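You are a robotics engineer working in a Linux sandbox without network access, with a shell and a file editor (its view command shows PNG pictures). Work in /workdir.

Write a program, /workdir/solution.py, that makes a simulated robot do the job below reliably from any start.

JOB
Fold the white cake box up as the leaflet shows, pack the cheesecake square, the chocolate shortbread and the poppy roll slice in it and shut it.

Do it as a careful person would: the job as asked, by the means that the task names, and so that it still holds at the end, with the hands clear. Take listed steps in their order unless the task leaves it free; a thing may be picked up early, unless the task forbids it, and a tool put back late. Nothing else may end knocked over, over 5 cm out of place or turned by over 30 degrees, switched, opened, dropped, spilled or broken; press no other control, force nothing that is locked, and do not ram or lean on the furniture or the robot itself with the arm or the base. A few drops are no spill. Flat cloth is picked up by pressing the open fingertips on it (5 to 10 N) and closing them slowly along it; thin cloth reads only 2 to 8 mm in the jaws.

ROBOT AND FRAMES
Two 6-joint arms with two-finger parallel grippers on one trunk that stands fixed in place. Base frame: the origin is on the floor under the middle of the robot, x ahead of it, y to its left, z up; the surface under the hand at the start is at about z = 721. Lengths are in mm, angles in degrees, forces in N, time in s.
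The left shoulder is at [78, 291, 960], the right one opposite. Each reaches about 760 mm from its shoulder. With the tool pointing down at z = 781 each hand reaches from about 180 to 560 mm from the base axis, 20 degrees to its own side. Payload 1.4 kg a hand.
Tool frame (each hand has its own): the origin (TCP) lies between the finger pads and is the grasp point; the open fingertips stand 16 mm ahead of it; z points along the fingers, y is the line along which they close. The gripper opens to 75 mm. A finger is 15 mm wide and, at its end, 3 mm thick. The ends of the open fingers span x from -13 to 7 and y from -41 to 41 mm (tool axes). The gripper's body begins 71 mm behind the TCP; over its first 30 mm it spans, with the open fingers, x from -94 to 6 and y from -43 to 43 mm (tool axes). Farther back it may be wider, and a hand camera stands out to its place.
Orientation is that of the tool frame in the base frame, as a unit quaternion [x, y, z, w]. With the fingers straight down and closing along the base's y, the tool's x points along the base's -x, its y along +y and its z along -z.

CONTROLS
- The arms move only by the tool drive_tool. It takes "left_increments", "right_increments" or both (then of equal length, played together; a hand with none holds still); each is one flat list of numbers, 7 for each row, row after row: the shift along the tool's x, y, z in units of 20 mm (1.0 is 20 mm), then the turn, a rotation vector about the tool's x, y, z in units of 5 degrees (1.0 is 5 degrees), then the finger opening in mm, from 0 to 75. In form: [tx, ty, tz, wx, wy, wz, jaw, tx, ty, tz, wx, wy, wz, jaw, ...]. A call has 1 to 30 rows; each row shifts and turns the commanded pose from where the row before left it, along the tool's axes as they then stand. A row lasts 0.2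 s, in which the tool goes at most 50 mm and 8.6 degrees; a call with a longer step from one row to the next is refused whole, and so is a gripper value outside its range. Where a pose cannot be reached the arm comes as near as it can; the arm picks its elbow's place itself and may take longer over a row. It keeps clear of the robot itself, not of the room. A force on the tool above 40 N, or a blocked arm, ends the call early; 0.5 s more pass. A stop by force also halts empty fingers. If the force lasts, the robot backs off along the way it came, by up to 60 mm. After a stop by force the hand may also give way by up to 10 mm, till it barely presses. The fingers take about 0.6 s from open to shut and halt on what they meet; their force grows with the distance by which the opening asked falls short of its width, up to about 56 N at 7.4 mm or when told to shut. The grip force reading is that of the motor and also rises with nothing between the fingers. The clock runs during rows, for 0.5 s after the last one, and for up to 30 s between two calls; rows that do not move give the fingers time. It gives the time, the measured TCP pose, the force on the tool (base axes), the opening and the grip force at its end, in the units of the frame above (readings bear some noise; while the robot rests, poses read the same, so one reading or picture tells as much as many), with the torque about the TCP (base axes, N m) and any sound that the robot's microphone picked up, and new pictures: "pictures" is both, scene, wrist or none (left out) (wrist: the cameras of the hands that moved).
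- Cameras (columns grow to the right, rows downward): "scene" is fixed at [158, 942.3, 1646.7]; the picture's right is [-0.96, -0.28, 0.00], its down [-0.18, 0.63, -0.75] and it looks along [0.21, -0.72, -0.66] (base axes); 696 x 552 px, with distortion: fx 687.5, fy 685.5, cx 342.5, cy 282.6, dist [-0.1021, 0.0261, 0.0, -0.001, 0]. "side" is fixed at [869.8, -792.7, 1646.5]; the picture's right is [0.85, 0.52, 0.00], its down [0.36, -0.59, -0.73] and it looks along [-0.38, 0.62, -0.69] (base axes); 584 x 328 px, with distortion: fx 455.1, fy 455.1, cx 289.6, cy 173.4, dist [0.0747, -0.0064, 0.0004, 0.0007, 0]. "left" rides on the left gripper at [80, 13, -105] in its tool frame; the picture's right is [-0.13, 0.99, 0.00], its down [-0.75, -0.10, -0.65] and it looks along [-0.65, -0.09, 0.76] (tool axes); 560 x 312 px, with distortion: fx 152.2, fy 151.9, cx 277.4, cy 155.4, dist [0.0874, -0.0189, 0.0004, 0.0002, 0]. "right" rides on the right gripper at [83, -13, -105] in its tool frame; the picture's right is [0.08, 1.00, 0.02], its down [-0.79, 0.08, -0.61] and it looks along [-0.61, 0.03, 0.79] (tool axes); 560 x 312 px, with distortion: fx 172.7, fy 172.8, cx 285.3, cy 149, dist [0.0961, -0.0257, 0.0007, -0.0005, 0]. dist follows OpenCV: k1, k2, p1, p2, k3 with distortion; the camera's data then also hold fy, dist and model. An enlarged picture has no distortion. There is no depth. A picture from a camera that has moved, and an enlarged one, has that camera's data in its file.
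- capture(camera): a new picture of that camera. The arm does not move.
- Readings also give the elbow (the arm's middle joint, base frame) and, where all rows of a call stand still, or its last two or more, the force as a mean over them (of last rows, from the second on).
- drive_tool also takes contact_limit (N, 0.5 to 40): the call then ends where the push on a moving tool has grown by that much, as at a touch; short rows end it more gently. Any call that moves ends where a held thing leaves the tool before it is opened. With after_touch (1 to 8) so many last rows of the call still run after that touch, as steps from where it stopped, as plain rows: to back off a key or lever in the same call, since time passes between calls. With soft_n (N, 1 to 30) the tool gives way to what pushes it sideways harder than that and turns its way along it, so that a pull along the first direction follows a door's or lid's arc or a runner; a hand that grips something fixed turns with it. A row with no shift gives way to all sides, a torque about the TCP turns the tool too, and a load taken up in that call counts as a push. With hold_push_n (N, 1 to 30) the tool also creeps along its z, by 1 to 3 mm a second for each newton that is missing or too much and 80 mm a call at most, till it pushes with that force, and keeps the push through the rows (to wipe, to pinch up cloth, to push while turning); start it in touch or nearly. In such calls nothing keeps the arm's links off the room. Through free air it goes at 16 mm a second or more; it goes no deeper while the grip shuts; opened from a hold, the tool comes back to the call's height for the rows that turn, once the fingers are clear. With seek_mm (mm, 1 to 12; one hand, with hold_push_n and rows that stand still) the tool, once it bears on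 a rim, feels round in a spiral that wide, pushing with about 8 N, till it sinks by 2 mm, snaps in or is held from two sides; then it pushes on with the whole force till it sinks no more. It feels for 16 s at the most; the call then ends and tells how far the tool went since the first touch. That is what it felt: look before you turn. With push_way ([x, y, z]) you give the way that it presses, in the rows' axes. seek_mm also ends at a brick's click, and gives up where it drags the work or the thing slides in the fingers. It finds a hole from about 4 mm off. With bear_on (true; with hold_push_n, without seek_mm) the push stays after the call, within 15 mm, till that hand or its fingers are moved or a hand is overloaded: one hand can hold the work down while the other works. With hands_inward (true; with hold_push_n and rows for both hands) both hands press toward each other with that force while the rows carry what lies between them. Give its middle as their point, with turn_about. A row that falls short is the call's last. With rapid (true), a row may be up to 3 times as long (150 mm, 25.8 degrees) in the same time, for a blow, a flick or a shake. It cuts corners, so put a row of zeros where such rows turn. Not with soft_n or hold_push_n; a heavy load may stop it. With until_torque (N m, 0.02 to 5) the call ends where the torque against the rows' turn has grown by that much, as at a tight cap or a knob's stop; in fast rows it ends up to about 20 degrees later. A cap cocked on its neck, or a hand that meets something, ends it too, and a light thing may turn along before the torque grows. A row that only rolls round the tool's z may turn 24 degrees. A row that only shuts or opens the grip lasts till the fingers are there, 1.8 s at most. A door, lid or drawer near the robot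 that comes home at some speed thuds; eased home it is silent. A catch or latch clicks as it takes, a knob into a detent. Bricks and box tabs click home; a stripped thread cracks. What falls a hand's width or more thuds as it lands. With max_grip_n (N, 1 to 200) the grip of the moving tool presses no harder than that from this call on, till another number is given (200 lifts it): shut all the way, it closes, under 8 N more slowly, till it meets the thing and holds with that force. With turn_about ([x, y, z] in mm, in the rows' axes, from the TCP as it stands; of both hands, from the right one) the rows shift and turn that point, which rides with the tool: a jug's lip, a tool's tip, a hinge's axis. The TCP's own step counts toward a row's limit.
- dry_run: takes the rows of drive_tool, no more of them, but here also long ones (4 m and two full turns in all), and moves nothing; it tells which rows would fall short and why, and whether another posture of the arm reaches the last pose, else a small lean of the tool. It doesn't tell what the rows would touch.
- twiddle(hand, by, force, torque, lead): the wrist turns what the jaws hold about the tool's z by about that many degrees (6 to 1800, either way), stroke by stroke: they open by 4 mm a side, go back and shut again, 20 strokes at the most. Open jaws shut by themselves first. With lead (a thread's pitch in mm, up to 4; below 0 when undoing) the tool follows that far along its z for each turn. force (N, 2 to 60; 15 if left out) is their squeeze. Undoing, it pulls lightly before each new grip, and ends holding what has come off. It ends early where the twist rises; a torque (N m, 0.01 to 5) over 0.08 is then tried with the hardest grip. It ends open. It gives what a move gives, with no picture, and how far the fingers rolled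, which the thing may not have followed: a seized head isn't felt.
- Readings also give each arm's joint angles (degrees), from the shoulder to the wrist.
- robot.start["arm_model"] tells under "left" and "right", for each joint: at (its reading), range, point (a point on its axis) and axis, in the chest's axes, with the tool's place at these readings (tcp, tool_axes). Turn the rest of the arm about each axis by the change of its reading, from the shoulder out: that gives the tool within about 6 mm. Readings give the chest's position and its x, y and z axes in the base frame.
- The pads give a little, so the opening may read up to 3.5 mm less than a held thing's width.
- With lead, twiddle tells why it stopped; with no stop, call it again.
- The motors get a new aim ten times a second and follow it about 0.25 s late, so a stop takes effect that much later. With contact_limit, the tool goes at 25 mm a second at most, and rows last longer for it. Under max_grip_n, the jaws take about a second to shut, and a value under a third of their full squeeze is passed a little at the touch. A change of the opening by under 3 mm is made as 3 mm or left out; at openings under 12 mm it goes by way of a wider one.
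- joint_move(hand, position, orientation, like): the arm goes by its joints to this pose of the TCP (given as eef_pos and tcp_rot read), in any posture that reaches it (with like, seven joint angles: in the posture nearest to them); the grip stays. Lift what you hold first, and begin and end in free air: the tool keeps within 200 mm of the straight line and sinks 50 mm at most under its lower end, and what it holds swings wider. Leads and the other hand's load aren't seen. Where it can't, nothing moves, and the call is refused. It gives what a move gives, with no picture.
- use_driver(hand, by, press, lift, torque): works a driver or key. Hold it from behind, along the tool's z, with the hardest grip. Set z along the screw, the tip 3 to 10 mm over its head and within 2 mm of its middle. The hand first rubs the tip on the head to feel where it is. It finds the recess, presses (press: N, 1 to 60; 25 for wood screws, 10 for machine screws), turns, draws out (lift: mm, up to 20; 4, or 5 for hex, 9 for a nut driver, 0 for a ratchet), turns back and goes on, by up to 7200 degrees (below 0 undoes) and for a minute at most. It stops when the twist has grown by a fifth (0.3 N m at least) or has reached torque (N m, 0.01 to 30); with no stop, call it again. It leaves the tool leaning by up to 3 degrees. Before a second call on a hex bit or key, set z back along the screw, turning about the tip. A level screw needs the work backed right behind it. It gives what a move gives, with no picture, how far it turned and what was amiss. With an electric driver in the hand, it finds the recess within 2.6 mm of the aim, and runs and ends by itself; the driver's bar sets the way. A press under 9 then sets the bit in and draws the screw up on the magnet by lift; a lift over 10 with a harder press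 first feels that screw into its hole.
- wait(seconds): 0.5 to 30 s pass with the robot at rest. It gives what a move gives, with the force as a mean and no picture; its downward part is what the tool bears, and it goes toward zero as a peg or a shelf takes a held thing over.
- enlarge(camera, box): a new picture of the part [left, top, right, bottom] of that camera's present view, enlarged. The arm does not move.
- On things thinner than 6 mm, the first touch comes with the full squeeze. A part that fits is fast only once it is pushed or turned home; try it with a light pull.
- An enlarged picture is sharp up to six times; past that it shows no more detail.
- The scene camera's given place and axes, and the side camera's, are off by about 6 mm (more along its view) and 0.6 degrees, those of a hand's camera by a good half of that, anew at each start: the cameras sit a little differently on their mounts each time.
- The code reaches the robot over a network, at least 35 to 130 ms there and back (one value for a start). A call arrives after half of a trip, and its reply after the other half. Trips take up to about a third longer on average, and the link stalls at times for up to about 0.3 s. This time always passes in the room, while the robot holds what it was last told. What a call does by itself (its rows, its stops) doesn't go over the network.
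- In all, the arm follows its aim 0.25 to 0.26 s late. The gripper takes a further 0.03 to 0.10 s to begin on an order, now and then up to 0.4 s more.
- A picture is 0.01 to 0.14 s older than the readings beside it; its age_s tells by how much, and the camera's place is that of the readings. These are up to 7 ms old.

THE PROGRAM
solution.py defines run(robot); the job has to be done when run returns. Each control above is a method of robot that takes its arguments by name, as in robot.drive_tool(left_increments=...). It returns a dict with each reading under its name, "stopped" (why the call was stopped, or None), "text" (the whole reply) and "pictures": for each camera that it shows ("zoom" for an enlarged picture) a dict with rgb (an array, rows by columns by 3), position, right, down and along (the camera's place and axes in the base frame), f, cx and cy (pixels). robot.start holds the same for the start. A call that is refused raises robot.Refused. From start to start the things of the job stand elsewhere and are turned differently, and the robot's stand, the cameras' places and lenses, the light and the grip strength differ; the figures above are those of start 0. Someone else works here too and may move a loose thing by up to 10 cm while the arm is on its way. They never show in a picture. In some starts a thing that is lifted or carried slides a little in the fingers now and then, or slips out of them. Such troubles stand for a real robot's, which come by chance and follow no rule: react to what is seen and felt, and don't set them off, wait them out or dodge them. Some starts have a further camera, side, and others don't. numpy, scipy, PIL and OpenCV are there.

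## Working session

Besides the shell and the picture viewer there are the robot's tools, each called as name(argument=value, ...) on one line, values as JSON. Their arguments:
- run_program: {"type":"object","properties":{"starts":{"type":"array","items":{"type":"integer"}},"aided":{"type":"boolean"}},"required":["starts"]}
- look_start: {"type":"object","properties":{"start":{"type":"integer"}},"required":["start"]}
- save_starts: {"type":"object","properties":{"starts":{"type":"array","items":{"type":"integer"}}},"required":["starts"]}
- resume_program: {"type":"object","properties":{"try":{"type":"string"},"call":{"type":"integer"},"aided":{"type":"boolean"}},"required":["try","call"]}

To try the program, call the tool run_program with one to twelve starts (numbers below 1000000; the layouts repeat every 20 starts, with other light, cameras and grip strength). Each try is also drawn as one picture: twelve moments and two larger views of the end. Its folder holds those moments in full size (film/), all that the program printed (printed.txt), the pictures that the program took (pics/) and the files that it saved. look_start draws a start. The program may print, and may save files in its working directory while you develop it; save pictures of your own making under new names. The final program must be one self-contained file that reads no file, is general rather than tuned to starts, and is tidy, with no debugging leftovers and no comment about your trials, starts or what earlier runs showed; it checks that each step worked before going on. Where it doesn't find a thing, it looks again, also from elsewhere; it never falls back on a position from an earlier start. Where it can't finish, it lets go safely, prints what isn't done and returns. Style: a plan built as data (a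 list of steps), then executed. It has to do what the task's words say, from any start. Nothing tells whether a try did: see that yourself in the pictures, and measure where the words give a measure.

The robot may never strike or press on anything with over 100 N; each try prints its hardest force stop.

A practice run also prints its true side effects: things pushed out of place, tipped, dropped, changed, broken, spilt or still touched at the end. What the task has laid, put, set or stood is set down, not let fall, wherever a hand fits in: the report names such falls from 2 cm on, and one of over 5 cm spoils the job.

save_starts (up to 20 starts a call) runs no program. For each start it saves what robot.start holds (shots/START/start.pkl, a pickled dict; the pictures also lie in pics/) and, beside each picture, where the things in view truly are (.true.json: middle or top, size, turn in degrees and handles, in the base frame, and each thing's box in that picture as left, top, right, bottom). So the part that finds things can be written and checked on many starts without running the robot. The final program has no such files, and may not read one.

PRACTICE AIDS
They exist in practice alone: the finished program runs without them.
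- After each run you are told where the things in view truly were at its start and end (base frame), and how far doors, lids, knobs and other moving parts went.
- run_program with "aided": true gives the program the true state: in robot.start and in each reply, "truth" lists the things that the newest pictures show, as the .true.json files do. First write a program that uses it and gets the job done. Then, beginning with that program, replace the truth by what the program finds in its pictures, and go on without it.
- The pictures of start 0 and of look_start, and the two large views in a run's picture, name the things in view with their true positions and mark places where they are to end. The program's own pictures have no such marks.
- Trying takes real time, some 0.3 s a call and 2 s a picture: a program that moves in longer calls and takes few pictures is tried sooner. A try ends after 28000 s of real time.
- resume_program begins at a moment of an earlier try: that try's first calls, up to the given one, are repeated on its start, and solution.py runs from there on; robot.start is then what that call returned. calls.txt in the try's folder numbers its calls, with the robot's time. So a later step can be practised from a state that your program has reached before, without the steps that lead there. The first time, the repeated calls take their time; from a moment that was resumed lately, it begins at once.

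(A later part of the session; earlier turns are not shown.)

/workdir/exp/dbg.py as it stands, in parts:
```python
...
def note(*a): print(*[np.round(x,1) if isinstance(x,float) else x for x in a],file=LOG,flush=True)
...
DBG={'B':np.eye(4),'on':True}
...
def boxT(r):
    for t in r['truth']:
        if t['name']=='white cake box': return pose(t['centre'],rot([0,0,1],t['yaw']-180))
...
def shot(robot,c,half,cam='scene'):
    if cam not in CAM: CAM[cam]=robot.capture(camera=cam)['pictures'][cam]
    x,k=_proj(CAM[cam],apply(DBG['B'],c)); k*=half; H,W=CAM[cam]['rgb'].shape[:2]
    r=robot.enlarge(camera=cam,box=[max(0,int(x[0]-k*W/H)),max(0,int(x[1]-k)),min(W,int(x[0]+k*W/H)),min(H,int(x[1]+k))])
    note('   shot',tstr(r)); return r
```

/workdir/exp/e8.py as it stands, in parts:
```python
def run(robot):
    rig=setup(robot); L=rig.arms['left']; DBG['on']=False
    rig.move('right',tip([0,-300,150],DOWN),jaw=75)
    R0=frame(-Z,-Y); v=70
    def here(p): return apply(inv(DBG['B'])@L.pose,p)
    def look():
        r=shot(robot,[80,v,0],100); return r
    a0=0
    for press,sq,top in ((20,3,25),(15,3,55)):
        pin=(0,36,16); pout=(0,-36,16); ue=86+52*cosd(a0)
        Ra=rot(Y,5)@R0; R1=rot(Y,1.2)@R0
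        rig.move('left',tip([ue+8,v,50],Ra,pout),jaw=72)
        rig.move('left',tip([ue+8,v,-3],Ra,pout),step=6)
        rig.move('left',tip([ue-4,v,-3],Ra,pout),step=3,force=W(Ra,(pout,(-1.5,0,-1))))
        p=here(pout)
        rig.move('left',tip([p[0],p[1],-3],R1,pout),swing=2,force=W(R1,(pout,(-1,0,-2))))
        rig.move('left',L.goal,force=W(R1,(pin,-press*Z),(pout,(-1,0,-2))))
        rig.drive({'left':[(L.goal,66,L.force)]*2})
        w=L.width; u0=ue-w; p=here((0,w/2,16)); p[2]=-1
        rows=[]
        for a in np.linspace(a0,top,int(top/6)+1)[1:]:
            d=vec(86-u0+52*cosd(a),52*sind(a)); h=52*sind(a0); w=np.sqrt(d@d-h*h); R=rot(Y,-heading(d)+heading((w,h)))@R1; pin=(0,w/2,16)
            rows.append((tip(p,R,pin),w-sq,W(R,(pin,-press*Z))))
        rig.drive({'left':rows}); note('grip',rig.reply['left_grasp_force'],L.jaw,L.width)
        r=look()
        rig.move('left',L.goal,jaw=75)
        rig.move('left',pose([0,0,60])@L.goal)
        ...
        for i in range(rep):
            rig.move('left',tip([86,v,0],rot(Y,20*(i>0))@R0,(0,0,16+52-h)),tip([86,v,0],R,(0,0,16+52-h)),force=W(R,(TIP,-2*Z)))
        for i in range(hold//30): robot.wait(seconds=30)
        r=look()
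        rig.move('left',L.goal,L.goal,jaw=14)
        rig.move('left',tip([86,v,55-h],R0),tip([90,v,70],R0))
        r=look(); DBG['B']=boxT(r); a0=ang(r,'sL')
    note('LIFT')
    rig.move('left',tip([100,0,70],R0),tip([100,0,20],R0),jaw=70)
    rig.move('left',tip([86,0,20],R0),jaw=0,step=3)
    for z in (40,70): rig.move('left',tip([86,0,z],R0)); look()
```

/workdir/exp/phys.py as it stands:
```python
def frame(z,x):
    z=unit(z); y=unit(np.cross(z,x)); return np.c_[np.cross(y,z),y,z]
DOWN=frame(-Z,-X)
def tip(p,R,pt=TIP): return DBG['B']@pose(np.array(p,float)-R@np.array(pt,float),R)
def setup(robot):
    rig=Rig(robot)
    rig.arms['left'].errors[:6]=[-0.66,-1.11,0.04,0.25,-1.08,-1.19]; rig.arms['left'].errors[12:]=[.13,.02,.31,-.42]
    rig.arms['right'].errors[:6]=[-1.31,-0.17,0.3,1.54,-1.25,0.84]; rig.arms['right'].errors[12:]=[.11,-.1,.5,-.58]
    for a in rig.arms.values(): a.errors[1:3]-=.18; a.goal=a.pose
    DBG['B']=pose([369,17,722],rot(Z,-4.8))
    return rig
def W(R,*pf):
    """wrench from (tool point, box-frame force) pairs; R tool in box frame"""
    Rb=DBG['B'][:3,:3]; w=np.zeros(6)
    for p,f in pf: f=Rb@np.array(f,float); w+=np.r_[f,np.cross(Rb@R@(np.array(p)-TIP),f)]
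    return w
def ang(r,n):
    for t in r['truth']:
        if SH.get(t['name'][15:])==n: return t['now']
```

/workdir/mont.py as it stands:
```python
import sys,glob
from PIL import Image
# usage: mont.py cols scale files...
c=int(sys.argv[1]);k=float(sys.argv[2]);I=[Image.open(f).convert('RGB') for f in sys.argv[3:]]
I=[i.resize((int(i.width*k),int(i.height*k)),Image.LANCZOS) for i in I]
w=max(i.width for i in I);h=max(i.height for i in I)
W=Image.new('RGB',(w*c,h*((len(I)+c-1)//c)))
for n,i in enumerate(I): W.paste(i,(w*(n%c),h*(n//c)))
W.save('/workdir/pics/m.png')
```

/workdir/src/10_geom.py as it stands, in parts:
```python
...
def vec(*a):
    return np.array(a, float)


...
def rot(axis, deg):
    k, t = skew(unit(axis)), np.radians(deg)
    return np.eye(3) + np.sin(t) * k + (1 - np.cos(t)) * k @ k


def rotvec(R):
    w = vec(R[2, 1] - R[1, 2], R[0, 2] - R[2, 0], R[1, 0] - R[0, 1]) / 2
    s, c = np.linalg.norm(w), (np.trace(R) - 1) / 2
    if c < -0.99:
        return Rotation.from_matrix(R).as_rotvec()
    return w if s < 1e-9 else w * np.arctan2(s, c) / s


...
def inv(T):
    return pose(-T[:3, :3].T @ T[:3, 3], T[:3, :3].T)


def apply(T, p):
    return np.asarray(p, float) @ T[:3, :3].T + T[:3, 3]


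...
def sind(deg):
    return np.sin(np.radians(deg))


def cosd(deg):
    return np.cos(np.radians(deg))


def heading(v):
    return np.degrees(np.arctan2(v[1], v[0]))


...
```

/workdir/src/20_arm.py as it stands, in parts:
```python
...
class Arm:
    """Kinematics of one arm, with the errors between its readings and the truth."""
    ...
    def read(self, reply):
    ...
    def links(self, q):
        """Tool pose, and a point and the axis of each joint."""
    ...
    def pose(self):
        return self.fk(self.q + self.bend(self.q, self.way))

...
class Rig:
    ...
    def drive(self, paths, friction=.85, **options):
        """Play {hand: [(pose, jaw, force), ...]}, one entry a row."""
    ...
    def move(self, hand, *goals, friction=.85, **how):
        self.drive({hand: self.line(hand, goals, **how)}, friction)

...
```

run_program(starts=[12], aided=true)

```text
start 12: the program crashed; ended at 36 s after 26 calls; force stops 0; side effects: the hand isn't clear of cake box; picture: runs/016_start12/film.png
truly, at the start (base frame, mm): white cake box middle [369.0, 17.0, 722.0], turned 175.0 degrees; cheesecake square middle [599.0, 23.0, 734.0], turned -178.0 degrees; white cake box inside top [369.0, 16.0, 723.0], turned 175.0 degrees; chocolate shortbread middle [590.0, 114.0, 732.0], turned -84.0 degrees; poppy roll slice middle [575.0, -102.0, 732.0], turned -52.0 degrees; white cake box front wall middle [379.0, 132.0, 722.0], turned to -0.0 degrees (shut 90.0, open 0.0); white cake box wall top middle [381.0, 161.0, 722.0], turned to -0.0 degrees (shut 90.0, open 0.0); white cake box lid middle [350.0, -210.0, 722.0], turned to 0.0 degrees (shut 90.0, open 0.0); white cake box inner wall middle [384.0, 188.0, 722.0], turned to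 -0.0 degrees (shut 90.0, open 0.0); white cake box back wall middle [359.0, -98.0, 722.0], turned to -0.0 degrees (shut 90.0, open 0.0); white cake box right front ear middle [268.0, 142.0, 722.0], turned to -0.0 degrees (shut 90.0, open 0.0); white cake box left lid wing middle [452.0, -222.0, 722.0], turned to 0.0 degrees (shut 90.0, open 0.0); white cake box right lid wing middle [247.0, -205.0, 722.0], turned to 0.0 degrees (shut 90.0, open 0.0); white cake box left front ear middle [490.0, 124.0, 722.0], turned to -0.0 degrees (shut 90.0, open 0.0); white cake box left back ear middle [471.0, -107.0, 722.0], turned to 0.0 degrees (shut 90.0, open 0.0); white cake box right back ear middle [248.0, -88.0, 722.0], turned to 0.0 degrees (shut 90.0, open 0.0)
truly, at the end (base frame, mm): white cake box middle [369.0, 17.0, 722.0], turned 175.0 degrees; cheesecake square middle [599.0, 23.0, 734.0], turned -178.0 degrees; white cake box inside top [369.0, 16.0, 723.0], turned 175.0 degrees; chocolate shortbread middle [590.0, 114.0, 732.0], turned -84.0 degrees; poppy roll slice middle [575.0, -102.0, 732.0], turned -52.0 degrees; white cake box left front ear middle [490.0, 124.0, 722.0], turned to 0.0 degrees (shut 90.0, open 0.0); white cake box left side middle [481.0, 8.0, 722.0], turned to 1.7 degrees (shut 90.0, open 0.0); white cake box front wall middle [378.0, 133.0, 722.0], turned to 0.0 degrees (shut 90.0, open 0.0); white cake box wall top middle [381.0, 161.0, 722.0], turned to -0.0 degrees (shut 90.0, open 0.0); white cake box inner wall middle [383.0, 189.0, 722.0], turned to -0.0 degrees (shut 90.0, open 0.0); white cake box lid flap middle [341.0, -317.0, 722.0], turned to 0.0 degrees (shut 90.0, open 0.0); white cake box lid middle [350.0, -210.0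, 722.0], turned to 0.0 degrees (shut 90.0, open 0.0); white cake box left back ear middle [471.0, -107.0, 722.0], turned to 0.0 degrees (shut 90.0, open 0.0); white cake box left lid wing middle [453.0, -222.0, 722.0], turned to 0.0 degrees (shut 90.0, open 0.0); white cake box right lid wing middle [247.0, -205.0, 722.0], turned to 0.0 degrees (shut 90.0, open 0.0); white cake box back wall middle [359.0, -98.0, 722.0], turned to -0.0 degrees (shut 90.0, open 0.0)
truly, parts that move: white cake box front wall turns from 90 (shut) to 0 (open) degrees: -0 at the start, -0 to -0 on the way, 0 at the end; white cake box wall top turns from 90 (shut) to 0 (open) degrees: -0 at the start, -0 to -0 on the way, -0 at the end; white cake box lid turns from 90 (shut) to 0 (open) degrees: 0 at the start, 0 to 0 on the way, 0 at the end; white cake box inner wall turns from 90 (shut) to 0 (open) degrees: -0 at the start, -0 to -0 on the way, -0 at the end; white cake box back wall turns from 90 (shut) to 0 (open) degrees: -0 at the start, -0 to -0 on the way, -0 at the end; white cake box right front ear turns from 90 (shut) to 0 (open) degrees: -0 at the start, -0 to -0 on the way, 0 at the end; white cake box left lid wing turns from 90 (shut) to 0 (open) degrees: 0 at the start, 0 to 0 on the way, 0 at the end; white cake box right lid wing turns from 90 (shut) to 0 (open) degrees: 0 at the start, 0 to 0 on the way, 0 at the end
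Traceback (most recent call last):
  File "solution.py", line 359, in run
    rig.drive({'left':rows})
    ~~~~~~~~~^^^^^^^^^^^^^^^
  File "solution.py", line 234, in drive
    self.reply = self.robot.drive_tool(
                 ~~~~~~~~~~~~~~~~~~~~~^
Refused: -49.10341407573946 is not a number from 0 to 75
```

```bash
cd /workdir && cat $(./last)log.txt | grep -v "^out of" | cut -c1-130; python3 mont.py 5 0.5 $(./last)pics/*zoom.png 
```

```text
grip 0.0 64.2 65.3
   shot box[369,17,722] y-5 t0 sL=1 
   shot box[369,17,722] y-5 t0 sL=1 
grip 0.1 59.1 58.7
   shot box[369,17,722] y-5 t0 sL=2 
   shot box[369,17,722] y-5 t0 sL=2 
TOP 100 0 1
```

```bash
cd /workdir && cat > exp/e9.py <<'E'
def run(robot):
    rig=setup(robot); L=rig.arms['left']; DBG['on']=False
    rig.move('right',tip([0,-300,150],DOWN),jaw=75)
    def here(p): return apply(inv(DBG['B'])@L.pose,p)
    def st(): r=rig.reply; return f"w{L.width:.1f} g{r['left_grasp_force']:.0f} a{ang(r,'sL')}"
    shot(robot,[80,50,0],100)
    k=0
    for press,sq,down,pitch,yaw in ((20,6,2,0,0),(20,3,2,0,0),(20,9,2,0,0),(20,6,6,0,0),(12,6,2,0,0),(12,3,4,0,0),(30,6,2,0,0),(20,6,2,6,0),(20,6,2,-6,0),(20,6,2,0,5),(20,6,2,0,-5),(20,6,2,20,0),(20,6,2,-20,0)):
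        v=60; R0=frame(-Z,-Y)@rot(Z,yaw)@rot(Y,pitch); c=-6*np.sign(pitch)
        pin=(c,36,16); pout=(c,-36,16); ue=138
        Ra=rot(Y,5)@R0; R1=rot(Y,1.2)@R0
        rig.move('left',tip([ue+8,v,25],Ra,pout),jaw=72); DBG['B']=boxT(rig.reply); o=[st()]
        rig.move('left',tip([ue+8,v,-3],Ra,pout),step=6)
        rig.move('left',tip([ue-4,v,-3],Ra,pout),step=3,force=W(Ra,(pout,(-2.5,0,-1))))
        p=here(pout); o+=[p,'box',np.round((inv(DBG['B'])@boxT(rig.reply))[0,3])]
        rig.move('left',tip([p[0],p[1],-3],R1,pout),swing=2,force=W(R1,(pout,(-1,0,-down))))
        rig.move('left',L.goal,force=W(R1,(pin,-press*Z),(pout,(-1,0,-down))))
        if k<2: robot.enlarge(camera='left',box=[200,110,360,200])
        rig.drive({'left':[(L.goal,72-sq,L.force)]*2}); o+=[st(),np.degrees(rotvec((inv(L.goal)@L.pose)[:3,:3]))]
        if k<2: robot.enlarge(camera='left',box=[200,110,360,200])
        w=L.width; u0=ue-w; p=here((c,w/2,16)); p[2]=-1
        rows=[]
        for a in (4,8,12):
            d=vec(86-u0+52*cosd(a),52*sind(a)); R=rot(Y,-heading(d))@R1; pin=(c,w/2,16)
            rows.append((tip(p,R,pin),72-sq,W(R,(pin,-press*Z))))
        rig.drive({'left':rows}); o+=['|',st()]
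        if k<2: robot.enlarge(camera='left',box=[200,110,360,200])
        rig.drive({'left':rows[-1:]*12}); o+=['|',st()]
        note((press,sq,down,pitch,yaw),*o); k+=1
        rig.move('left',L.goal,jaw=75)
        rig.move('left',pose([0,0,25])@L.goal)
E
./mk e9
```

```text
(no output)
```

run_program(starts=[12], aided=true)

```text
start 12: the program ran to its end; ended at 212 s after 139 calls; force stops 0; side effects: none; picture: runs/017_start12/film.png
truly, at the start (base frame, mm): white cake box middle [369.0, 17.0, 722.0], turned 175.0 degrees; cheesecake square middle [599.0, 23.0, 734.0], turned -178.0 degrees; white cake box inside top [369.0, 16.0, 723.0], turned 175.0 degrees; chocolate shortbread middle [590.0, 114.0, 732.0], turned -84.0 degrees; poppy roll slice middle [575.0, -102.0, 732.0], turned -52.0 degrees; white cake box front wall middle [379.0, 132.0, 722.0], turned to -0.0 degrees (shut 90.0, open 0.0); white cake box wall top middle [381.0, 161.0, 722.0], turned to -0.0 degrees (shut 90.0, open 0.0); white cake box lid middle [350.0, -210.0, 722.0], turned to 0.0 degrees (shut 90.0, open 0.0); white cake box inner wall middle [384.0, 188.0, 722.0], turned to -0.0 degrees (shut 90.0, open 0.0); white cake box back wall middle [359.0, -98.0, 722.0], turned to -0.0 degrees (shut 90.0, open 0.0); white cake box right front ear middle [268.0, 142.0, 722.0], turned to -0.0 degrees (shut 90.0, open 0.0); white cake box left lid wing middle [452.0, -222.0, 722.0], turned to 0.0 degrees (shut 90.0, open 0.0); white cake box right lid wing middle [247.0, -205.0, 722.0], turned to 0.0 degrees (shut 90.0, open 0.0); white cake box left front ear middle [490.0, 124.0, 722.0], turned to -0.0 degrees (shut 90.0, open 0.0); white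 cake box left back ear middle [471.0, -107.0, 722.0], turned to 0.0 degrees (shut 90.0, open 0.0); white cake box right back ear middle [248.0, -88.0, 722.0], turned to 0.0 degrees (shut 90.0, open 0.0)
truly, at the end (base frame, mm): white cake box middle [326.0, 16.0, 722.0], turned -178.0 degrees; cheesecake square middle [599.0, 23.0, 734.0], turned -178.0 degrees; white cake box inside top [326.0, 15.0, 723.0], turned -178.0 degrees; chocolate shortbread middle [590.0, 114.0, 732.0], turned -84.0 degrees; poppy roll slice middle [575.0, -102.0, 732.0], turned -52.0 degrees; white cake box left front ear middle [434.0, 137.0, 722.0], turned to 0.8 degrees (shut 90.0, open 0.0); white cake box left side middle [438.0, 20.0, 722.0], turned to 0.0 degrees (shut 90.0, open 0.0); white cake box front wall middle [322.0, 132.0, 722.0], turned to 0.0 degrees (shut 90.0, open 0.0); white cake box wall top middle [321.0, 160.0, 722.0], turned to -0.1 degrees (shut 90.0, open 0.0); white cake box inner wall middle [320.0, 188.0, 722.0], turned to -0.0 degrees (shut 90.0, open 0.0); white cake box lid flap middle [339.0, -319.0, 722.0], turned to 0.0 degrees (shut 90.0, open 0.0); white cake box lid middle [335.0, -211.0, 722.0], turned to 0.0 degrees (shut 90.0, open 0.0); white cake box left back ear middle [442.0, -95.0, 722.0], turned to 0.1 degrees (shut 90.0, open 0.0); white cake box left lid wing middle [438.0, -211.0, 722.0], turned to 0.0 degrees (shut 90.0, open 0.0); white cake box back wall middle [331.0, -99.0, 722.0], turned to -0.0 degrees (shut 90.0, open 0.0); white cake box right lid wing middle [232.0, -219.0, 722.0], turned to 0.0 degrees (shut 90.0, open 0.0)
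truly, parts that move: white cake box front wall turns from 90 (shut) to 0 (open) degrees: -0 at the start, -0 to 0.1 on the way, 0 at the end; white cake box wall top turns from 90 (shut) to 0 (open) degrees: -0 at the start, -0.1 to -0 on the way, -0.1 at the end; white cake box lid turns from 90 (shut) to 0 (open) degrees: 0 at the start, -0.1 to 0 on the way, 0 at the end; white cake box inner wall turns from 90 (shut) to 0 (open) degrees: -0 at the start, -0 to -0 on the way, -0 at the end; white cake box back wall turns from 90 (shut) to 0 (open) degrees: -0 at the start, -0 to -0 on the way, -0 at the end; white cake box right front ear turns from 90 (shut) to 0 (open) degrees: -0 at the start, -0 to -0 on the way, -0 at the end; white cake box left lid wing turns from 90 (shut) to 0 (open) degrees: 0 at the start, 0 to 0 on the way, 0 at the end; white cake box right lid wing turns from 90 (shut) to 0 (open) degrees: 0 at the start, 0 to 0 on the way, 0 at the end
```

```bash
cd /workdir && cat $(./last)log.txt | grep -v "^out of" | cut -c1-190; python3 mont.py 3 1 $(ls $(./last)pics/*zoom.png | tail -6)
```

```text
   shot box[369,17,722] y-5 t0 
(20, 6, 2, 0, 0) w71.9 g0 a-0.0 [134.   62.   -3.5] box 0.0 w68.6 g15 a0.2 [-0.1  0.  -0.1] | w65.6 g0 a0.0 | w65.6 g0 a0.0
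(20, 3, 2, 0, 0) w74.6 g0 a0.0 [131.8  61.9  -3.4] box -2.0 w70.8 g11 a0.0 [-0.4 -0.  -0.1] | w68.2 g0 a0.9 | w68.2 g0 a0.9
(20, 9, 2, 0, 0) w71.9 g0 a0.9 [132.   59.7  -3.2] box -1.0 w65.6 g14 a1.5 [-0.2  0.  -0. ] | w65.1 g12 a13.5 | w65.1 g12 a13.5
(20, 6, 6, 0, 0) w71.9 g0 a0.1 [132.2  60.9  -3.2] box -2.0 w69.7 g17 a0.5 [-0.6 -0.  -0.3] | w66.0 g0 a0.7 | w66.2 g0 a0.7
(12, 6, 2, 0, 0) w71.9 g0 a0.7 [131.   60.3  -3.1] box -3.0 w66.9 g5 a0.6 [-0.2 -0.1 -0.1] | w65.8 g0 a0.0 | w65.8 g0 a0.0
(12, 3, 4, 0, 0) w71.7 g0 a0.0 [130.1  62.6  -2.9] box -3.0 w70.2 g8 a0.5 [-0.3  0.1 -0.3] | w68.4 g0 a0.1 | w68.4 g0 a0.1
(30, 6, 2, 0, 0) w71.9 g0 a0.1 [133.9  60.9  -2.7] box 0.0 w70.6 g25 a0.4 [-0.5 -0.3 -0.1] | w65.6 g0 a0.0 | w65.6 g0 a0.0
(20, 6, 2, 6, 0) w71.9 g0 a0.0 [137.2  60.4  -2.8] box 0.0 w68.2 g12 a-0.0 [-0.4 -0.1 -0.3] | w67.5 g9 a12.9 | w67.5 g9 a12.9
(20, 6, 2, -6, 0) w74.6 g0 a0.1 [134.6  62.   -2.7] box 0.0 w68.0 g13 a0.3 [-0.2  0.1  0.2] | w65.3 g0 a0.9 | w65.3 g0 a0.9
(20, 6, 2, 0, 5) w71.9 g0 a0.9 [134.3  61.8  -2.8] box 0.0 w68.4 g14 a0.8 [-0.2  0.1 -0.2] | w65.6 g0 a0.3 | w65.6 g0 a0.3
(20, 6, 2, 0, -5) w74.6 g0 a0.3 [130.   59.7  -2.6] box -3.0 w67.3 g9 a0.4 [-0.3 -0.5  4.4] | w65.3 g0 a0.0 | w65.3 g0 a0.0
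(20, 6, 2, 20, 0) w71.9 g0 a0.0 [135.9  61.1  -1.9] box 0.0 w68.2 g13 a0.4 [-0.3 -0.8 -0.4] | w67.5 g9 a13.2 | w67.5 g8 a13.2
(20, 6, 2, -20, 0) w74.6 g0 a0.0 [128.1  56.7  -2.4] box -5.0 w67.3 g6 a0.0 [ 2.7 -1.1  9.1] | w67.1 g5 a9.9 | w67.1 g4 a9.8
```

View /workdir/pics/m.png

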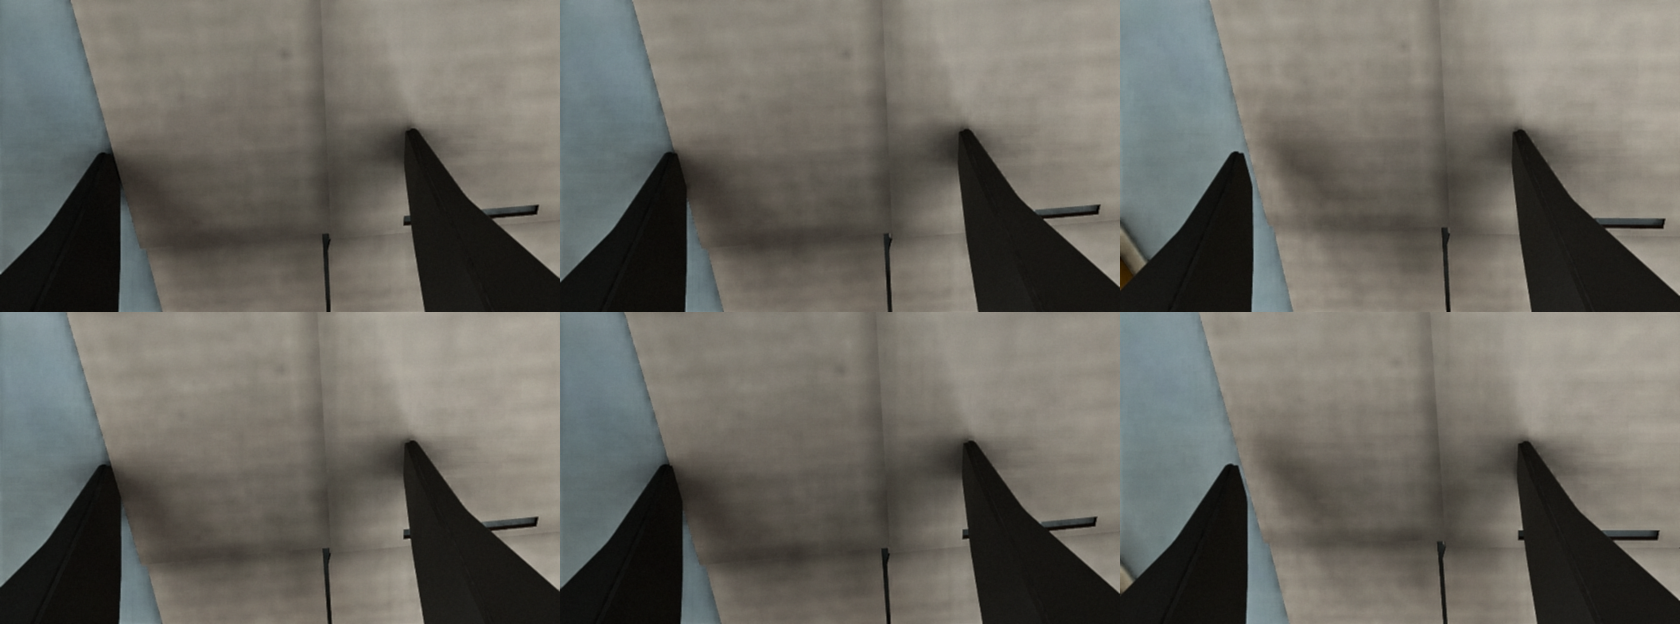

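```bash
cd /workdir && python3 - <<'E'
import re
s=open('exp/e9.py').read()
s=re.sub(r"in \(\(20,6,2,0,0\).*:", "in [(20,6,2,p,0) for p in (5,10,15,20,25,30,-10,-15,-20,-30)]+[(12,6,2,20,0),(12,3,2,20,0),(8,6,2,20,0),(20,3,2,20,0),(20,10,2,20,0),(30,6,2,20,0),(20,6,6,20,0),(20,6,0,20,0),(20,6,2,20,6),(20,6,2,20,-6),(20,6,2,20,15),(20,6,2,10,6),(20,6,2,-20,6),(20,6,2,-20,15),(20,12,2,0,0),(20,12,2,0,0)]:",s)
s=s.replace("if k<2","if k<0").replace("; o+=[st(),np.degrees(rotvec((inv(L.goal)@L.pose)[:3,:3]))]","; o+=[st()]").replace("o+=[p,'box'","o+=['box'").replace("rows[-1:]*12","rows[-1:]*5")
open('exp/e9.py','w').write(s)
E
./mk e9
```

```text
(no output)
```

run_program(starts=[12], aided=true)

```text
start 12: the program crashed; ended at 240 s after 170 calls; force stops 0; side effects: cake box is still touched; cake box left side is still touched; picture: runs/018_start12/film.png
truly, at the start (base frame, mm): white cake box middle [369.0, 17.0, 722.0], turned 175.0 degrees; cheesecake square middle [599.0, 23.0, 734.0], turned -178.0 degrees; white cake box inside top [369.0, 16.0, 723.0], turned 175.0 degrees; chocolate shortbread middle [590.0, 114.0, 732.0], turned -84.0 degrees; poppy roll slice middle [575.0, -102.0, 732.0], turned -52.0 degrees; white cake box front wall middle [379.0, 132.0, 722.0], turned to -0.0 degrees (shut 90.0, open 0.0); white cake box wall top middle [381.0, 161.0, 722.0], turned to -0.0 degrees (shut 90.0, open 0.0); white cake box lid middle [350.0, -210.0, 722.0], turned to 0.0 degrees (shut 90.0, open 0.0); white cake box inner wall middle [384.0, 188.0, 722.0], turned to -0.0 degrees (shut 90.0, open 0.0); white cake box back wall middle [359.0, -98.0, 722.0], turned to -0.0 degrees (shut 90.0, open 0.0); white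 cake box right front ear middle [268.0, 142.0, 722.0], turned to -0.0 degrees (shut 90.0, open 0.0); white cake box left lid wing middle [452.0, -222.0, 722.0], turned to 0.0 degrees (shut 90.0, open 0.0); white cake box right lid wing middle [247.0, -205.0, 722.0], turned to 0.0 degrees (shut 90.0, open 0.0); white cake box left front ear middle [490.0, 124.0, 722.0], turned to -0.0 degrees (shut 90.0, open 0.0); white cake box left back ear middle [471.0, -107.0, 722.0], turned to 0.0 degrees (shut 90.0, open 0.0); white cake box right back ear middle [248.0, -88.0, 722.0], turned to 0.0 degrees (shut 90.0, open 0.0)
truly, at the end (base frame, mm): white cake box middle [320.0, 16.0, 722.0], turned -176.0 degrees; cheesecake square middle [599.0, 23.0, 734.0], turned -178.0 degrees; white cake box inside top [320.0, 15.0, 723.0], turned -176.0 degrees; chocolate shortbread middle [590.0, 114.0, 732.0], turned -84.0 degrees; poppy roll slice middle [575.0, -102.0, 732.0], turned -52.0 degrees; white cake box left front ear middle [424.0, 139.0, 722.0], turned to 0.1 degrees (shut 90.0, open 0.0); white cake box left side middle [432.0, 23.0, 722.0], turned to 0.2 degrees (shut 90.0, open 0.0); white cake box front wall middle [313.0, 131.0, 722.0], turned to 0.2 degrees (shut 90.0, open 0.0); white cake box wall top middle [311.0, 160.0, 722.0], turned to -0.0 degrees (shut 90.0, open 0.0); white cake box inner wall middle [309.0, 187.0, 722.0], turned to -0.0 degrees (shut 90.0, open 0.0); white cake box lid flap middle [342.0, -319.0, 722.0], turned to 0.0 degrees (shut 90.0, open 0.0); white cake box left back ear middle [439.0, -92.0, 722.0], turned to 0.1 degrees (shut 90.0, open 0.0); white cake box lid middle [335.0, -211.0, 722.0], turned to -0.0 degrees (shut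 90.0, open 0.0); white cake box left lid wing middle [439.0, -208.0, 722.0], turned to 0.0 degrees (shut 90.0, open 0.0); white cake box back wall middle [328.0, -100.0, 722.0], turned to 0.0 degrees (shut 90.0, open 0.0); white cake box right lid wing middle [233.0, -222.0, 722.0], turned to 0.0 degrees (shut 90.0, open 0.0)
truly, parts that move: white cake box front wall turns from 90 (shut) to 0 (open) degrees: -0 at the start, -0 to 0.2 on the way, 0.2 at the end; white cake box wall top turns from 90 (shut) to 0 (open) degrees: -0 at the start, -0 to -0 on the way, -0 at the end; white cake box lid turns from 90 (shut) to 0 (open) degrees: 0 at the start, -0.1 to 0 on the way, -0 at the end; white cake box inner wall turns from 90 (shut) to 0 (open) degrees: -0 at the start, -0 to -0 on the way, -0 at the end; white cake box back wall turns from 90 (shut) to 0 (open) degrees: -0 at the start, -0 to 0.1 on the way, 0 at the end; white cake box right front ear turns from 90 (shut) to 0 (open) degrees: -0 at the start, -0 to -0 on the way, -0 at the end; white cake box left lid wing turns from 90 (shut) to 0 (open) degrees: 0 at the start, 0 to 0 on the way, 0 at the end; white cake box right lid wing turns from 90 (shut) to 0 (open) degrees: 0 at the start, 0 to 0 on the way, 0 at the end
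Traceback (most recent call last):
  File "solution.py", line 349, in run
    rig.drive({'left':rows}); o+=['|',st()]
    ~~~~~~~~~^^^^^^^^^^^^^^^
  File "solution.py", line 234, in drive
    self.reply = self.robot.drive_tool(
                 ~~~~~~~~~~~~~~~~~~~~~^
Refused: row 1 steps farther than a row can; nothing moved
```

```bash
cd /workdir && cat $(./last)log.txt | grep -v "^out of" | cut -c1-190
```

```text
   shot box[369,17,722] y-5 t0 
(20, 6, 2, 5, 0) w71.9 g0 a-0.0 box 0.0 w68.2 g12 a0.3 | w67.8 g10 a12.6 | w67.8 g10 a12.6
(20, 6, 2, 10, 0) w71.7 g0 a0.1 box 0.0 w68.0 g11 a0.4 | w67.5 g10 a12.4 | w67.5 g10 a12.4
(20, 6, 2, 15, 0) w71.9 g0 a0.0 box -2.0 w68.2 g12 a0.6 | w67.8 g9 a13.1 | w67.8 g9 a13.1
(20, 6, 2, 20, 0) w71.7 g0 a0.1 box 0.0 w68.0 g13 a0.4 | w67.5 g10 a13.0 | w67.5 g10 a13.0
(20, 6, 2, 25, 0) w71.9 g0 a0.1 box 0.0 w68.2 g11 a0.3 | w67.8 g9 a12.7 | w67.8 g8 a12.7
(20, 6, 2, 30, 0) w71.7 g0 a0.1 box 0.0 w68.2 g13 a0.3 | w67.3 g10 a13.3 | w67.3 g10 a13.2
(20, 6, 2, -10, 0) w71.9 g0 a0.1 box -2.0 w68.0 g11 a0.5 | w65.6 g0 a-0.0 | w65.6 g0 a0.0
(20, 6, 2, -15, 0) w71.5 g0 a0.0 box 0.0 w68.9 g12 a0.3 | w68.2 g9 a11.5 | w68.2 g9 a11.5
(20, 6, 2, -20, 0) w71.9 g0 a0.0 box -3.0 w66.9 g6 a-0.0 | w65.6 g0 a-0.0 | w65.6 g0 a0.0
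(20, 6, 2, -30, 0) w71.9 g0 a0.0 box -12.0 w65.1 g0 a-0.0 | w65.3 g0 a0.1 | w65.3 g0 a0.1
(12, 6, 2, 20, 0) w71.9 g0 a0.1 box 0.0 w67.1 g6 a0.5 | w66.7 g4 a13.0 | w66.7 g4 a13.0
(12, 3, 2, 20, 0) w71.7 g0 a0.1 box 0.0 w69.3 g5 a0.0 | w69.1 g2 a11.8 | w68.4 g0 a0.0
(8, 6, 2, 20, 0) w71.9 g0 a0.0 box 0.0 w66.9 g5 a0.5 | w66.7 g3 a11.9 | w66.7 g3 a11.9
(20, 3, 2, 20, 0) w74.6 g0 a0.0 box 0.0 w70.0 g8 a-0.0 | w69.5 g5 a12.7 | w69.5 g5 a12.7
(20, 10, 2, 20, 0) w74.6 g0 a0.1 box 0.0 w63.6 g11 a0.8 | w63.1 g8 a13.4 | w63.1 g8 a13.4
(30, 6, 2, 20, 0) w71.9 g0 a0.1 box 0.0 w67.8 g10 a0.0 | w67.3 g8 a13.9 | w67.3 g7 a13.9
```

```bash
cd /workdir
python3 - <<'E'
s=open('exp/e8.py').read()
s=s.replace("R0=frame(-Z,-Y); v=70","R0=frame(-Z,-Y)@rot(Y,15); v=70").replace("(0,36,16)","(-6,36,16)").replace("(0,-36,16)","(-6,-36,16)").replace("(0,w/2,16)","(-6,w/2,16)")
s=s.replace("[100,0,70]","[100,50,70]").replace("[100,0,20]","[100,50,20]").replace("[86,0,20]","[86,50,20]").replace("[86,0,z]","[86,50,z]")
open('exp/e8.py','w').write(s)
E
./mk e8
```

```text
(no output)
```

run_program(starts=[12], aided=true)

```text
start 12: the program ran to its end; ended at 278 s after 100 calls; force stops 0; side effects: cake box left side is still touched; picture: runs/019_start12/film.png
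truly, at the start (base frame, mm): white cake box middle [369.0, 17.0, 722.0], turned 175.0 degrees; cheesecake square middle [599.0, 23.0, 734.0], turned -178.0 degrees; white cake box inside top [369.0, 16.0, 723.0], turned 175.0 degrees; chocolate shortbread middle [590.0, 114.0, 732.0], turned -84.0 degrees; poppy roll slice middle [575.0, -102.0, 732.0], turned -52.0 degrees; white cake box front wall middle [379.0, 132.0, 722.0], turned to -0.0 degrees (shut 90.0, open 0.0); white cake box wall top middle [381.0, 161.0, 722.0], turned to -0.0 degrees (shut 90.0, open 0.0); white cake box lid middle [350.0, -210.0, 722.0], turned to 0.0 degrees (shut 90.0, open 0.0); white cake box inner wall middle [384.0, 188.0, 722.0], turned to -0.0 degrees (shut 90.0, open 0.0); white cake box back wall middle [359.0, -98.0, 722.0], turned to -0.0 degrees (shut 90.0, open 0.0); white cake box right front ear middle [268.0, 142.0, 722.0], turned to -0.0 degrees (shut 90.0, open 0.0); white cake box left lid wing middle [452.0, -222.0, 722.0], turned to 0.0 degrees (shut 90.0, open 0.0); white cake box right lid wing middle [247.0, -205.0, 722.0], turned to 0.0 degrees (shut 90.0, open 0.0); white cake box left front ear middle [490.0, 124.0, 722.0], turned to -0.0 degrees (shut 90.0, open 0.0); white cake box left back ear middle [471.0, -107.0, 722.0], turned to 0.0 degrees (shut 90.0, open 0.0); white cake box right back ear middle [248.0, -88.0, 722.0], turned to 0.0 degrees (shut 90.0, open 0.0)
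truly, at the end (base frame, mm): white cake box middle [260.0, 16.0, 743.0], turned 177.0 degrees; cheesecake square middle [599.0, 23.0, 734.0], turned -178.0 degrees; white cake box inside top [260.0, 15.0, 744.0], turned 177.0 degrees; chocolate shortbread middle [590.0, 114.0, 732.0], turned -84.0 degrees; poppy roll slice middle [575.0, -102.0, 732.0], turned -52.0 degrees; white cake box left side middle [342.0, 12.0, 795.0], turned to 72.9 degrees (shut 90.0, open 0.0); white cake box left front ear middle [347.0, 129.0, 795.0], turned to 0.2 degrees (shut 90.0, open 0.0); white cake box front wall middle [265.0, 132.0, 744.0], turned to 1.5 degrees (shut 90.0, open 0.0); white cake box wall top middle [266.0, 160.0, 745.0], turned to 0.4 degrees (shut 90.0, open 0.0); white cake box left lid wing middle [351.0, -219.0, 764.0], turned to 0.2 degrees (shut 90.0, open 0.0); white cake box inner wall middle [267.0, 188.0, 746.0], turned to 0.2 degrees (shut 90.0, open 0.0); white cake box left back ear middle [337.0, -102.0, 794.0], turned to -0.0 degrees (shut 90.0, open 0.0); white cake box lid flap middle [251.0, -318.0, 724.0], turned to 0.0 degrees (shut 90.0, open 0.0); white cake box lid middle [253.0, -211.0, 733.0], turned to -1.4 degrees (shut 90.0, open 0.0); white cake box back wall middle [255.0, -99.0, 741.0], turned to -2.9 degrees (shut 90.0, open 0.0); white cake box right side middle [153.0, 21.0, 709.0], turned to 0.0 degrees (shut 90.0, open 0.0)
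truly, parts that move: white cake box front wall turns from 90 (shut) to 0 (open) degrees: -0 at the start, -0 to 1.5 on the way, 1.5 at the end; white cake box wall top turns from 90 (shut) to 0 (open) degrees: -0 at the start, -0 to 0.4 on the way, 0.4 at the end; white cake box lid turns from 90 (shut) to 0 (open) degrees: 0 at the start, -1.4 to 0 on the way, -1.4 at the end; white cake box inner wall turns from 90 (shut) to 0 (open) degrees: -0 at the start, -0 to 0.2 on the way, 0.2 at the end; white cake box back wall turns from 90 (shut) to 0 (open) degrees: -0 at the start, -2.9 to -0 on the way, -2.9 at the end; white cake box right front ear turns from 90 (shut) to 0 (open) degrees: -0 at the start, -0 to 0.8 on the way, 0.7 at the end; white cake box left lid wing turns from 90 (shut) to 0 (open) degrees: 0 at the start, 0 to 0.2 on the way, 0.2 at the end; white cake box right lid wing turns from 90 (shut) to 0 (open) degrees: 0 at the start, 0 to 0 on the way, 0 at the end
```

```bash
cd /workdir && cat $(./last)log.txt | grep -v "^out of" | cut -c1-190
```

```text
grip 0.1 63.0 62.5
   shot box[369,17,722] y-5 t0 sL=2 
   shot box[369,17,722] y-5 t0 sL=2 
grip 0.0 58.8 57.4
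   shot box[369,17,722] y-5 t0 sL=20 
   shot box[369,17,722] y-5 t0 sL=20 
TOP 100 0 1
   shot box[357,16,722] y-3 t0 sL=20 
   shot box[357,16,722] y-3 t0 sL=20 
TOP 100 0 1
   shot box[346,13,722] y-2 t0 sL=19 
   shot box[346,13,722] y-2 t0 sL=19 
TOP 100 60 1
   shot box[335,10,722] y-1 t0 sL=18 
   shot box[335,10,722] y-1 t0 sL=18 
TOP 100 0 6
   shot box[323,5,722] y1 t0 sL=21 
   shot box[323,5,722] y1 t0 sL=21 
TOP 115 0 1
   shot box[310,2,722] y2 t0 sL=18 
   shot box[310,2,722] y2 t0 sL=18 
TOP 125 0 1
   shot box[298,-1,722] y3 t0 sL=19 
   shot box[298,-1,722] y3 t0 sL=19 
TOP 125 60 1
   shot box[297,8,722] y0 t0 sL=126 fw=0 feR=1 
   shot box[277,5,722] y3 t0 sL=72 fw=0 
TOP 125 0 6
   shot box[271,15,722] y0 t0 sL=124 feR=1 
   shot box[264,13,722] y1 t0 sL=74 feR=1 
LIFT
   shot box[258,17,729] y-2 t7 sL=83 fw=1 bw=-2 
   shot box[260,16,743] y-3 t18 sL=73 fw=2 lid=-1 bw=-3 
```

```bash
cd /workdir && grep -n "wait" -B2 -A2 runs/019_start12/calls.txt | cut -c1-100 | tail -8; cat > exp/e10.py <<'E'
def run(robot):
    note(list(robot.start.keys()))
    DBG['B']=pose([297,8,722])
    R0=frame(-Z,-Y)@rot(Y,15); ax=R0.T@Y
    def tilt(n,jaw): robot.drive_tool(left_increments=[float(x) for x in [0,0,0,*(np.sign(n)*ax),jaw]*abs(n)],turn_about=[0,0,45])
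    def jaw(w): robot.drive_tool(left_increments=[0,0,0,0,0,0,w]*2)
    for hold in (0,1,2,4,8,16):
        for i in range(hold): robot.wait(seconds=30)
        note('hold',hold); shot(robot,[80,50,0],100)
        tilt(9,0); jaw(50); shot(robot,[80,50,0],100)
        robot.wait(seconds=30); shot(robot,[80,50,0],100)
        jaw(0); tilt(-9,0)
E
./mk e10
```

```text
45-45 120.5 s drive_tool
--
75-75 169.9 s drive_tool
76-76 172.1 s drive_tool
77:77 202.7 s wait
78:78 233.2 s wait
79-79 233.3 s enlarge
80-80 234.2 s drive_tool
```

resume_program(try="019_start12", call=76, aided=true)

```text
start 12: the program ran to its end; ended at 1351 s after 80 calls; force stops 0; side effects: cake box left side is still touched; cake box left front ear is still touched; picture: runs/020_start12/film.png
truly, at the start (base frame, mm): white cake box middle [369.0, 17.0, 722.0], turned 175.0 degrees; cheesecake square middle [599.0, 23.0, 734.0], turned -178.0 degrees; white cake box inside top [369.0, 16.0, 723.0], turned 175.0 degrees; chocolate shortbread middle [590.0, 114.0, 732.0], turned -84.0 degrees; poppy roll slice middle [575.0, -102.0, 732.0], turned -52.0 degrees; white cake box front wall middle [379.0, 132.0, 722.0], turned to -0.0 degrees (shut 90.0, open 0.0); white cake box wall top middle [381.0, 161.0, 722.0], turned to -0.0 degrees (shut 90.0, open 0.0); white cake box lid middle [350.0, -210.0, 722.0], turned to 0.0 degrees (shut 90.0, open 0.0); white cake box inner wall middle [384.0, 188.0, 722.0], turned to -0.0 degrees (shut 90.0, open 0.0); white cake box back wall middle [359.0, -98.0, 722.0], turned to -0.0 degrees (shut 90.0, open 0.0); white cake box right front ear middle [268.0, 142.0, 722.0], turned to -0.0 degrees (shut 90.0, open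 0.0); white cake box left lid wing middle [452.0, -222.0, 722.0], turned to 0.0 degrees (shut 90.0, open 0.0); white cake box right lid wing middle [247.0, -205.0, 722.0], turned to 0.0 degrees (shut 90.0, open 0.0); white cake box left front ear middle [490.0, 124.0, 722.0], turned to -0.0 degrees (shut 90.0, open 0.0); white cake box left back ear middle [471.0, -107.0, 722.0], turned to 0.0 degrees (shut 90.0, open 0.0); white cake box right back ear middle [248.0, -88.0, 722.0], turned to 0.0 degrees (shut 90.0, open 0.0)
truly, at the end (base frame, mm): white cake box middle [277.0, 5.0, 722.0], turned 177.0 degrees; cheesecake square middle [599.0, 23.0, 734.0], turned -178.0 degrees; white cake box inside top [277.0, 4.0, 723.0], turned 177.0 degrees; chocolate shortbread middle [590.0, 114.0, 732.0], turned -84.0 degrees; poppy roll slice middle [575.0, -102.0, 732.0], turned -52.0 degrees; white cake box left front ear middle [354.0, 118.0, 743.0], turned to -0.3 degrees (shut 90.0, open 0.0); white cake box front wall middle [282.0, 121.0, 722.0], turned to 0.8 degrees (shut 90.0, open 0.0); white cake box left side middle [348.0, 2.0, 743.0], turned to 124.7 degrees (shut 90.0, open 0.0); white cake box wall top middle [283.0, 149.0, 722.0], turned to 0.0 degrees (shut 90.0, open 0.0); white cake box inner wall middle [285.0, 177.0, 723.0], turned to -0.0 degrees (shut 90.0, open 0.0); white cake box left lid wing middle [370.0, -231.0, 722.0], turned to 0.1 degrees (shut 90.0, open 0.0); white cake box right front ear middle [170.0, 127.0, 722.0], turned to 0.5 degrees (shut 90.0, open 0.0); white cake box lid middle [267.0, -222.0, 722.0], turned to 0.0 degrees (shut 90.0, open 0.0); white cake box lid flap middle [262.0, -330.0, 722.0], turned to 0.0 degrees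 (shut 90.0, open 0.0); white cake box right side middle [165.0, 10.0, 722.0], turned to -0.0 degrees (shut 90.0, open 0.0); white cake box left back ear middle [343.0, -113.0, 743.0], turned to 0.0 degrees (shut 90.0, open 0.0)
truly, parts that move: white cake box front wall turns from 90 (shut) to 0 (open) degrees: -0 at the start, -0 to 0.8 on the way, 0.8 at the end; white cake box wall top turns from 90 (shut) to 0 (open) degrees: -0 at the start, -0 to -0 on the way, 0 at the end; white cake box lid turns from 90 (shut) to 0 (open) degrees: 0 at the start, 0 to 0.1 on the way, 0 at the end; white cake box inner wall turns from 90 (shut) to 0 (open) degrees: -0 at the start, -0 to -0 on the way, -0 at the end; white cake box back wall turns from 90 (shut) to 0 (open) degrees: -0 at the start, -0.7 to -0 on the way, -0.1 at the end; white cake box right front ear turns from 90 (shut) to 0 (open) degrees: -0 at the start, -0 to 0.8 on the way, 0.5 at the end; white cake box left lid wing turns from 90 (shut) to 0 (open) degrees: 0 at the start, 0 to 0.2 on the way, 0.1 at the end; white cake box right lid wing turns from 90 (shut) to 0 (open) degrees: 0 at the start, 0 to 0 on the way, 0 at the end
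```

```bash
cd /workdir && ./last; cat $(./last)log.txt | grep -v "^out of" | cut -c1-590
```

```text
/workdir/runs/020_start12/
['stopped', 'text', 'time', 'left_eef_pos', 'left_tcp_rot', 'left_ft_force', 'left_ft_torque', 'left_width', 'left_grasp_force', 'left_joint angles', 'left_elbow', 'right_eef_pos', 'right_tcp_rot', 'right_ft_force', 'right_ft_torque', 'right_width', 'right_grasp_force', 'right_joint angles', 'right_elbow', "left joints allow a turn about the tool's z of", 'chest position', 'chest axes', 'truth', 'pictures', 'arm_model']
hold 0
   shot box[297,7,722] y0 t0 sL=126 fw=1 feR=1 
   shot box[295,6,722] y1 t0 sL=65 fw=0 feR=1 
   shot box[295,6,722] y1 t0 sL=65 fw=0 feR=1 
hold 1
   shot box[277,12,722] y-3 t0 fw=1 sL=125 feR=1 
   shot box[280,8,722] y0 t0 sL=73 fw=1 feR=1 
   shot box[280,8,722] y0 t0 sL=73 fw=1 feR=1 
hold 2
   shot box[275,9,722] y-3 t0 fw=1 sL=124 feR=1 
   shot box[275,8,722] y0 t0 sL=73 fw=1 feR=1 
   shot box[275,8,722] y0 t0 sL=73 fw=1 feR=1 
hold 4
   shot box[277,8,722] y-3 t0 fw=1 sL=124 feR=1 
   shot box[280,6,722] y0 t0 sL=73 fw=1 feR=1 
   shot box[280,6,722] y0 t0 sL=73 fw=1 feR=1 
hold 8
   shot box[274,8,722] y-2 t0 fw=1 sL=124 feR=1 
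   shot box[275,7,722] y0 t0 sL=73 fw=1 feR=1 
   shot box[275,7,722] y0 t0 sL=73 fw=1 feR=1 
hold 16
   shot box[275,8,722] y-3 t0 fw=1 sL=124 feR=0 
   shot box[278,4,722] y0 t0 sL=73 fw=1 feR=0 
   shot box[278,4,722] y0 t0 sL=73 fw=1 feR=0 
```

```bash
cd /workdir
cat > t.py <<'E'
exec(open('src/10_geom.py').read()+open('src/20_arm.py').read())
import pickle
np.set_printoptions(precision=2,suppress=True)
for n,h in ((12,'left'),(3,'right')):
    S=pickle.load(open(f'shots/{n}/start.pkl','rb')); a=Arm(S,h)
    print(np.degrees(a.low),np.degrees(a.high))
    T,p,ax=a.links(np.radians([0,0,90,0,90,0])); print(np.c_[p,ax]); print(T[:3])
E
python3 t.py
```

```text
[-148.  -88.    2.  -88.    2. -118.] [173. 118. 175.  88. 178. 118.]
[[  60.22  300.08  919.2     0.      0.     -1.  ]
 [  80.22  300.06  960.1     0.      1.      0.  ]
 [  80.23  300.01 1224.13    0.      1.      0.  ]
 [ 325.18  299.97 1284.03    0.      1.      0.  ]
 [ 399.2   299.96 1323.54    0.     -0.      1.  ]
 [ 434.49  299.93 1284.06   -1.      0.      0.  ]]
[[  -0.      0.      1.    565.44]
 [   0.      1.     -0.    299.89]
 [  -1.      0.     -0.   1240.08]]
[-148.  -88.    2.  -88.    2. -118.] [173. 118. 175.  88. 178. 118.]
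[[  59.97 -299.91  919.1     0.      0.      1.  ]
 [  79.97 -299.87  960.      0.      1.      0.  ]
 [  79.96 -299.86 1224.      0.      1.     -0.  ]
 [ 325.01 -299.87 1284.02    0.      1.     -0.  ]
 [ 399.   -299.92 1323.48   -0.      0.     -1.  ]
 [ 434.32 -299.98 1283.94    1.     -0.     -0.  ]]
[[  -0.      0.      1.    565.34]
 [   0.      1.     -0.   -299.97]
 [  -1.      0.     -0.   1239.94]]
```

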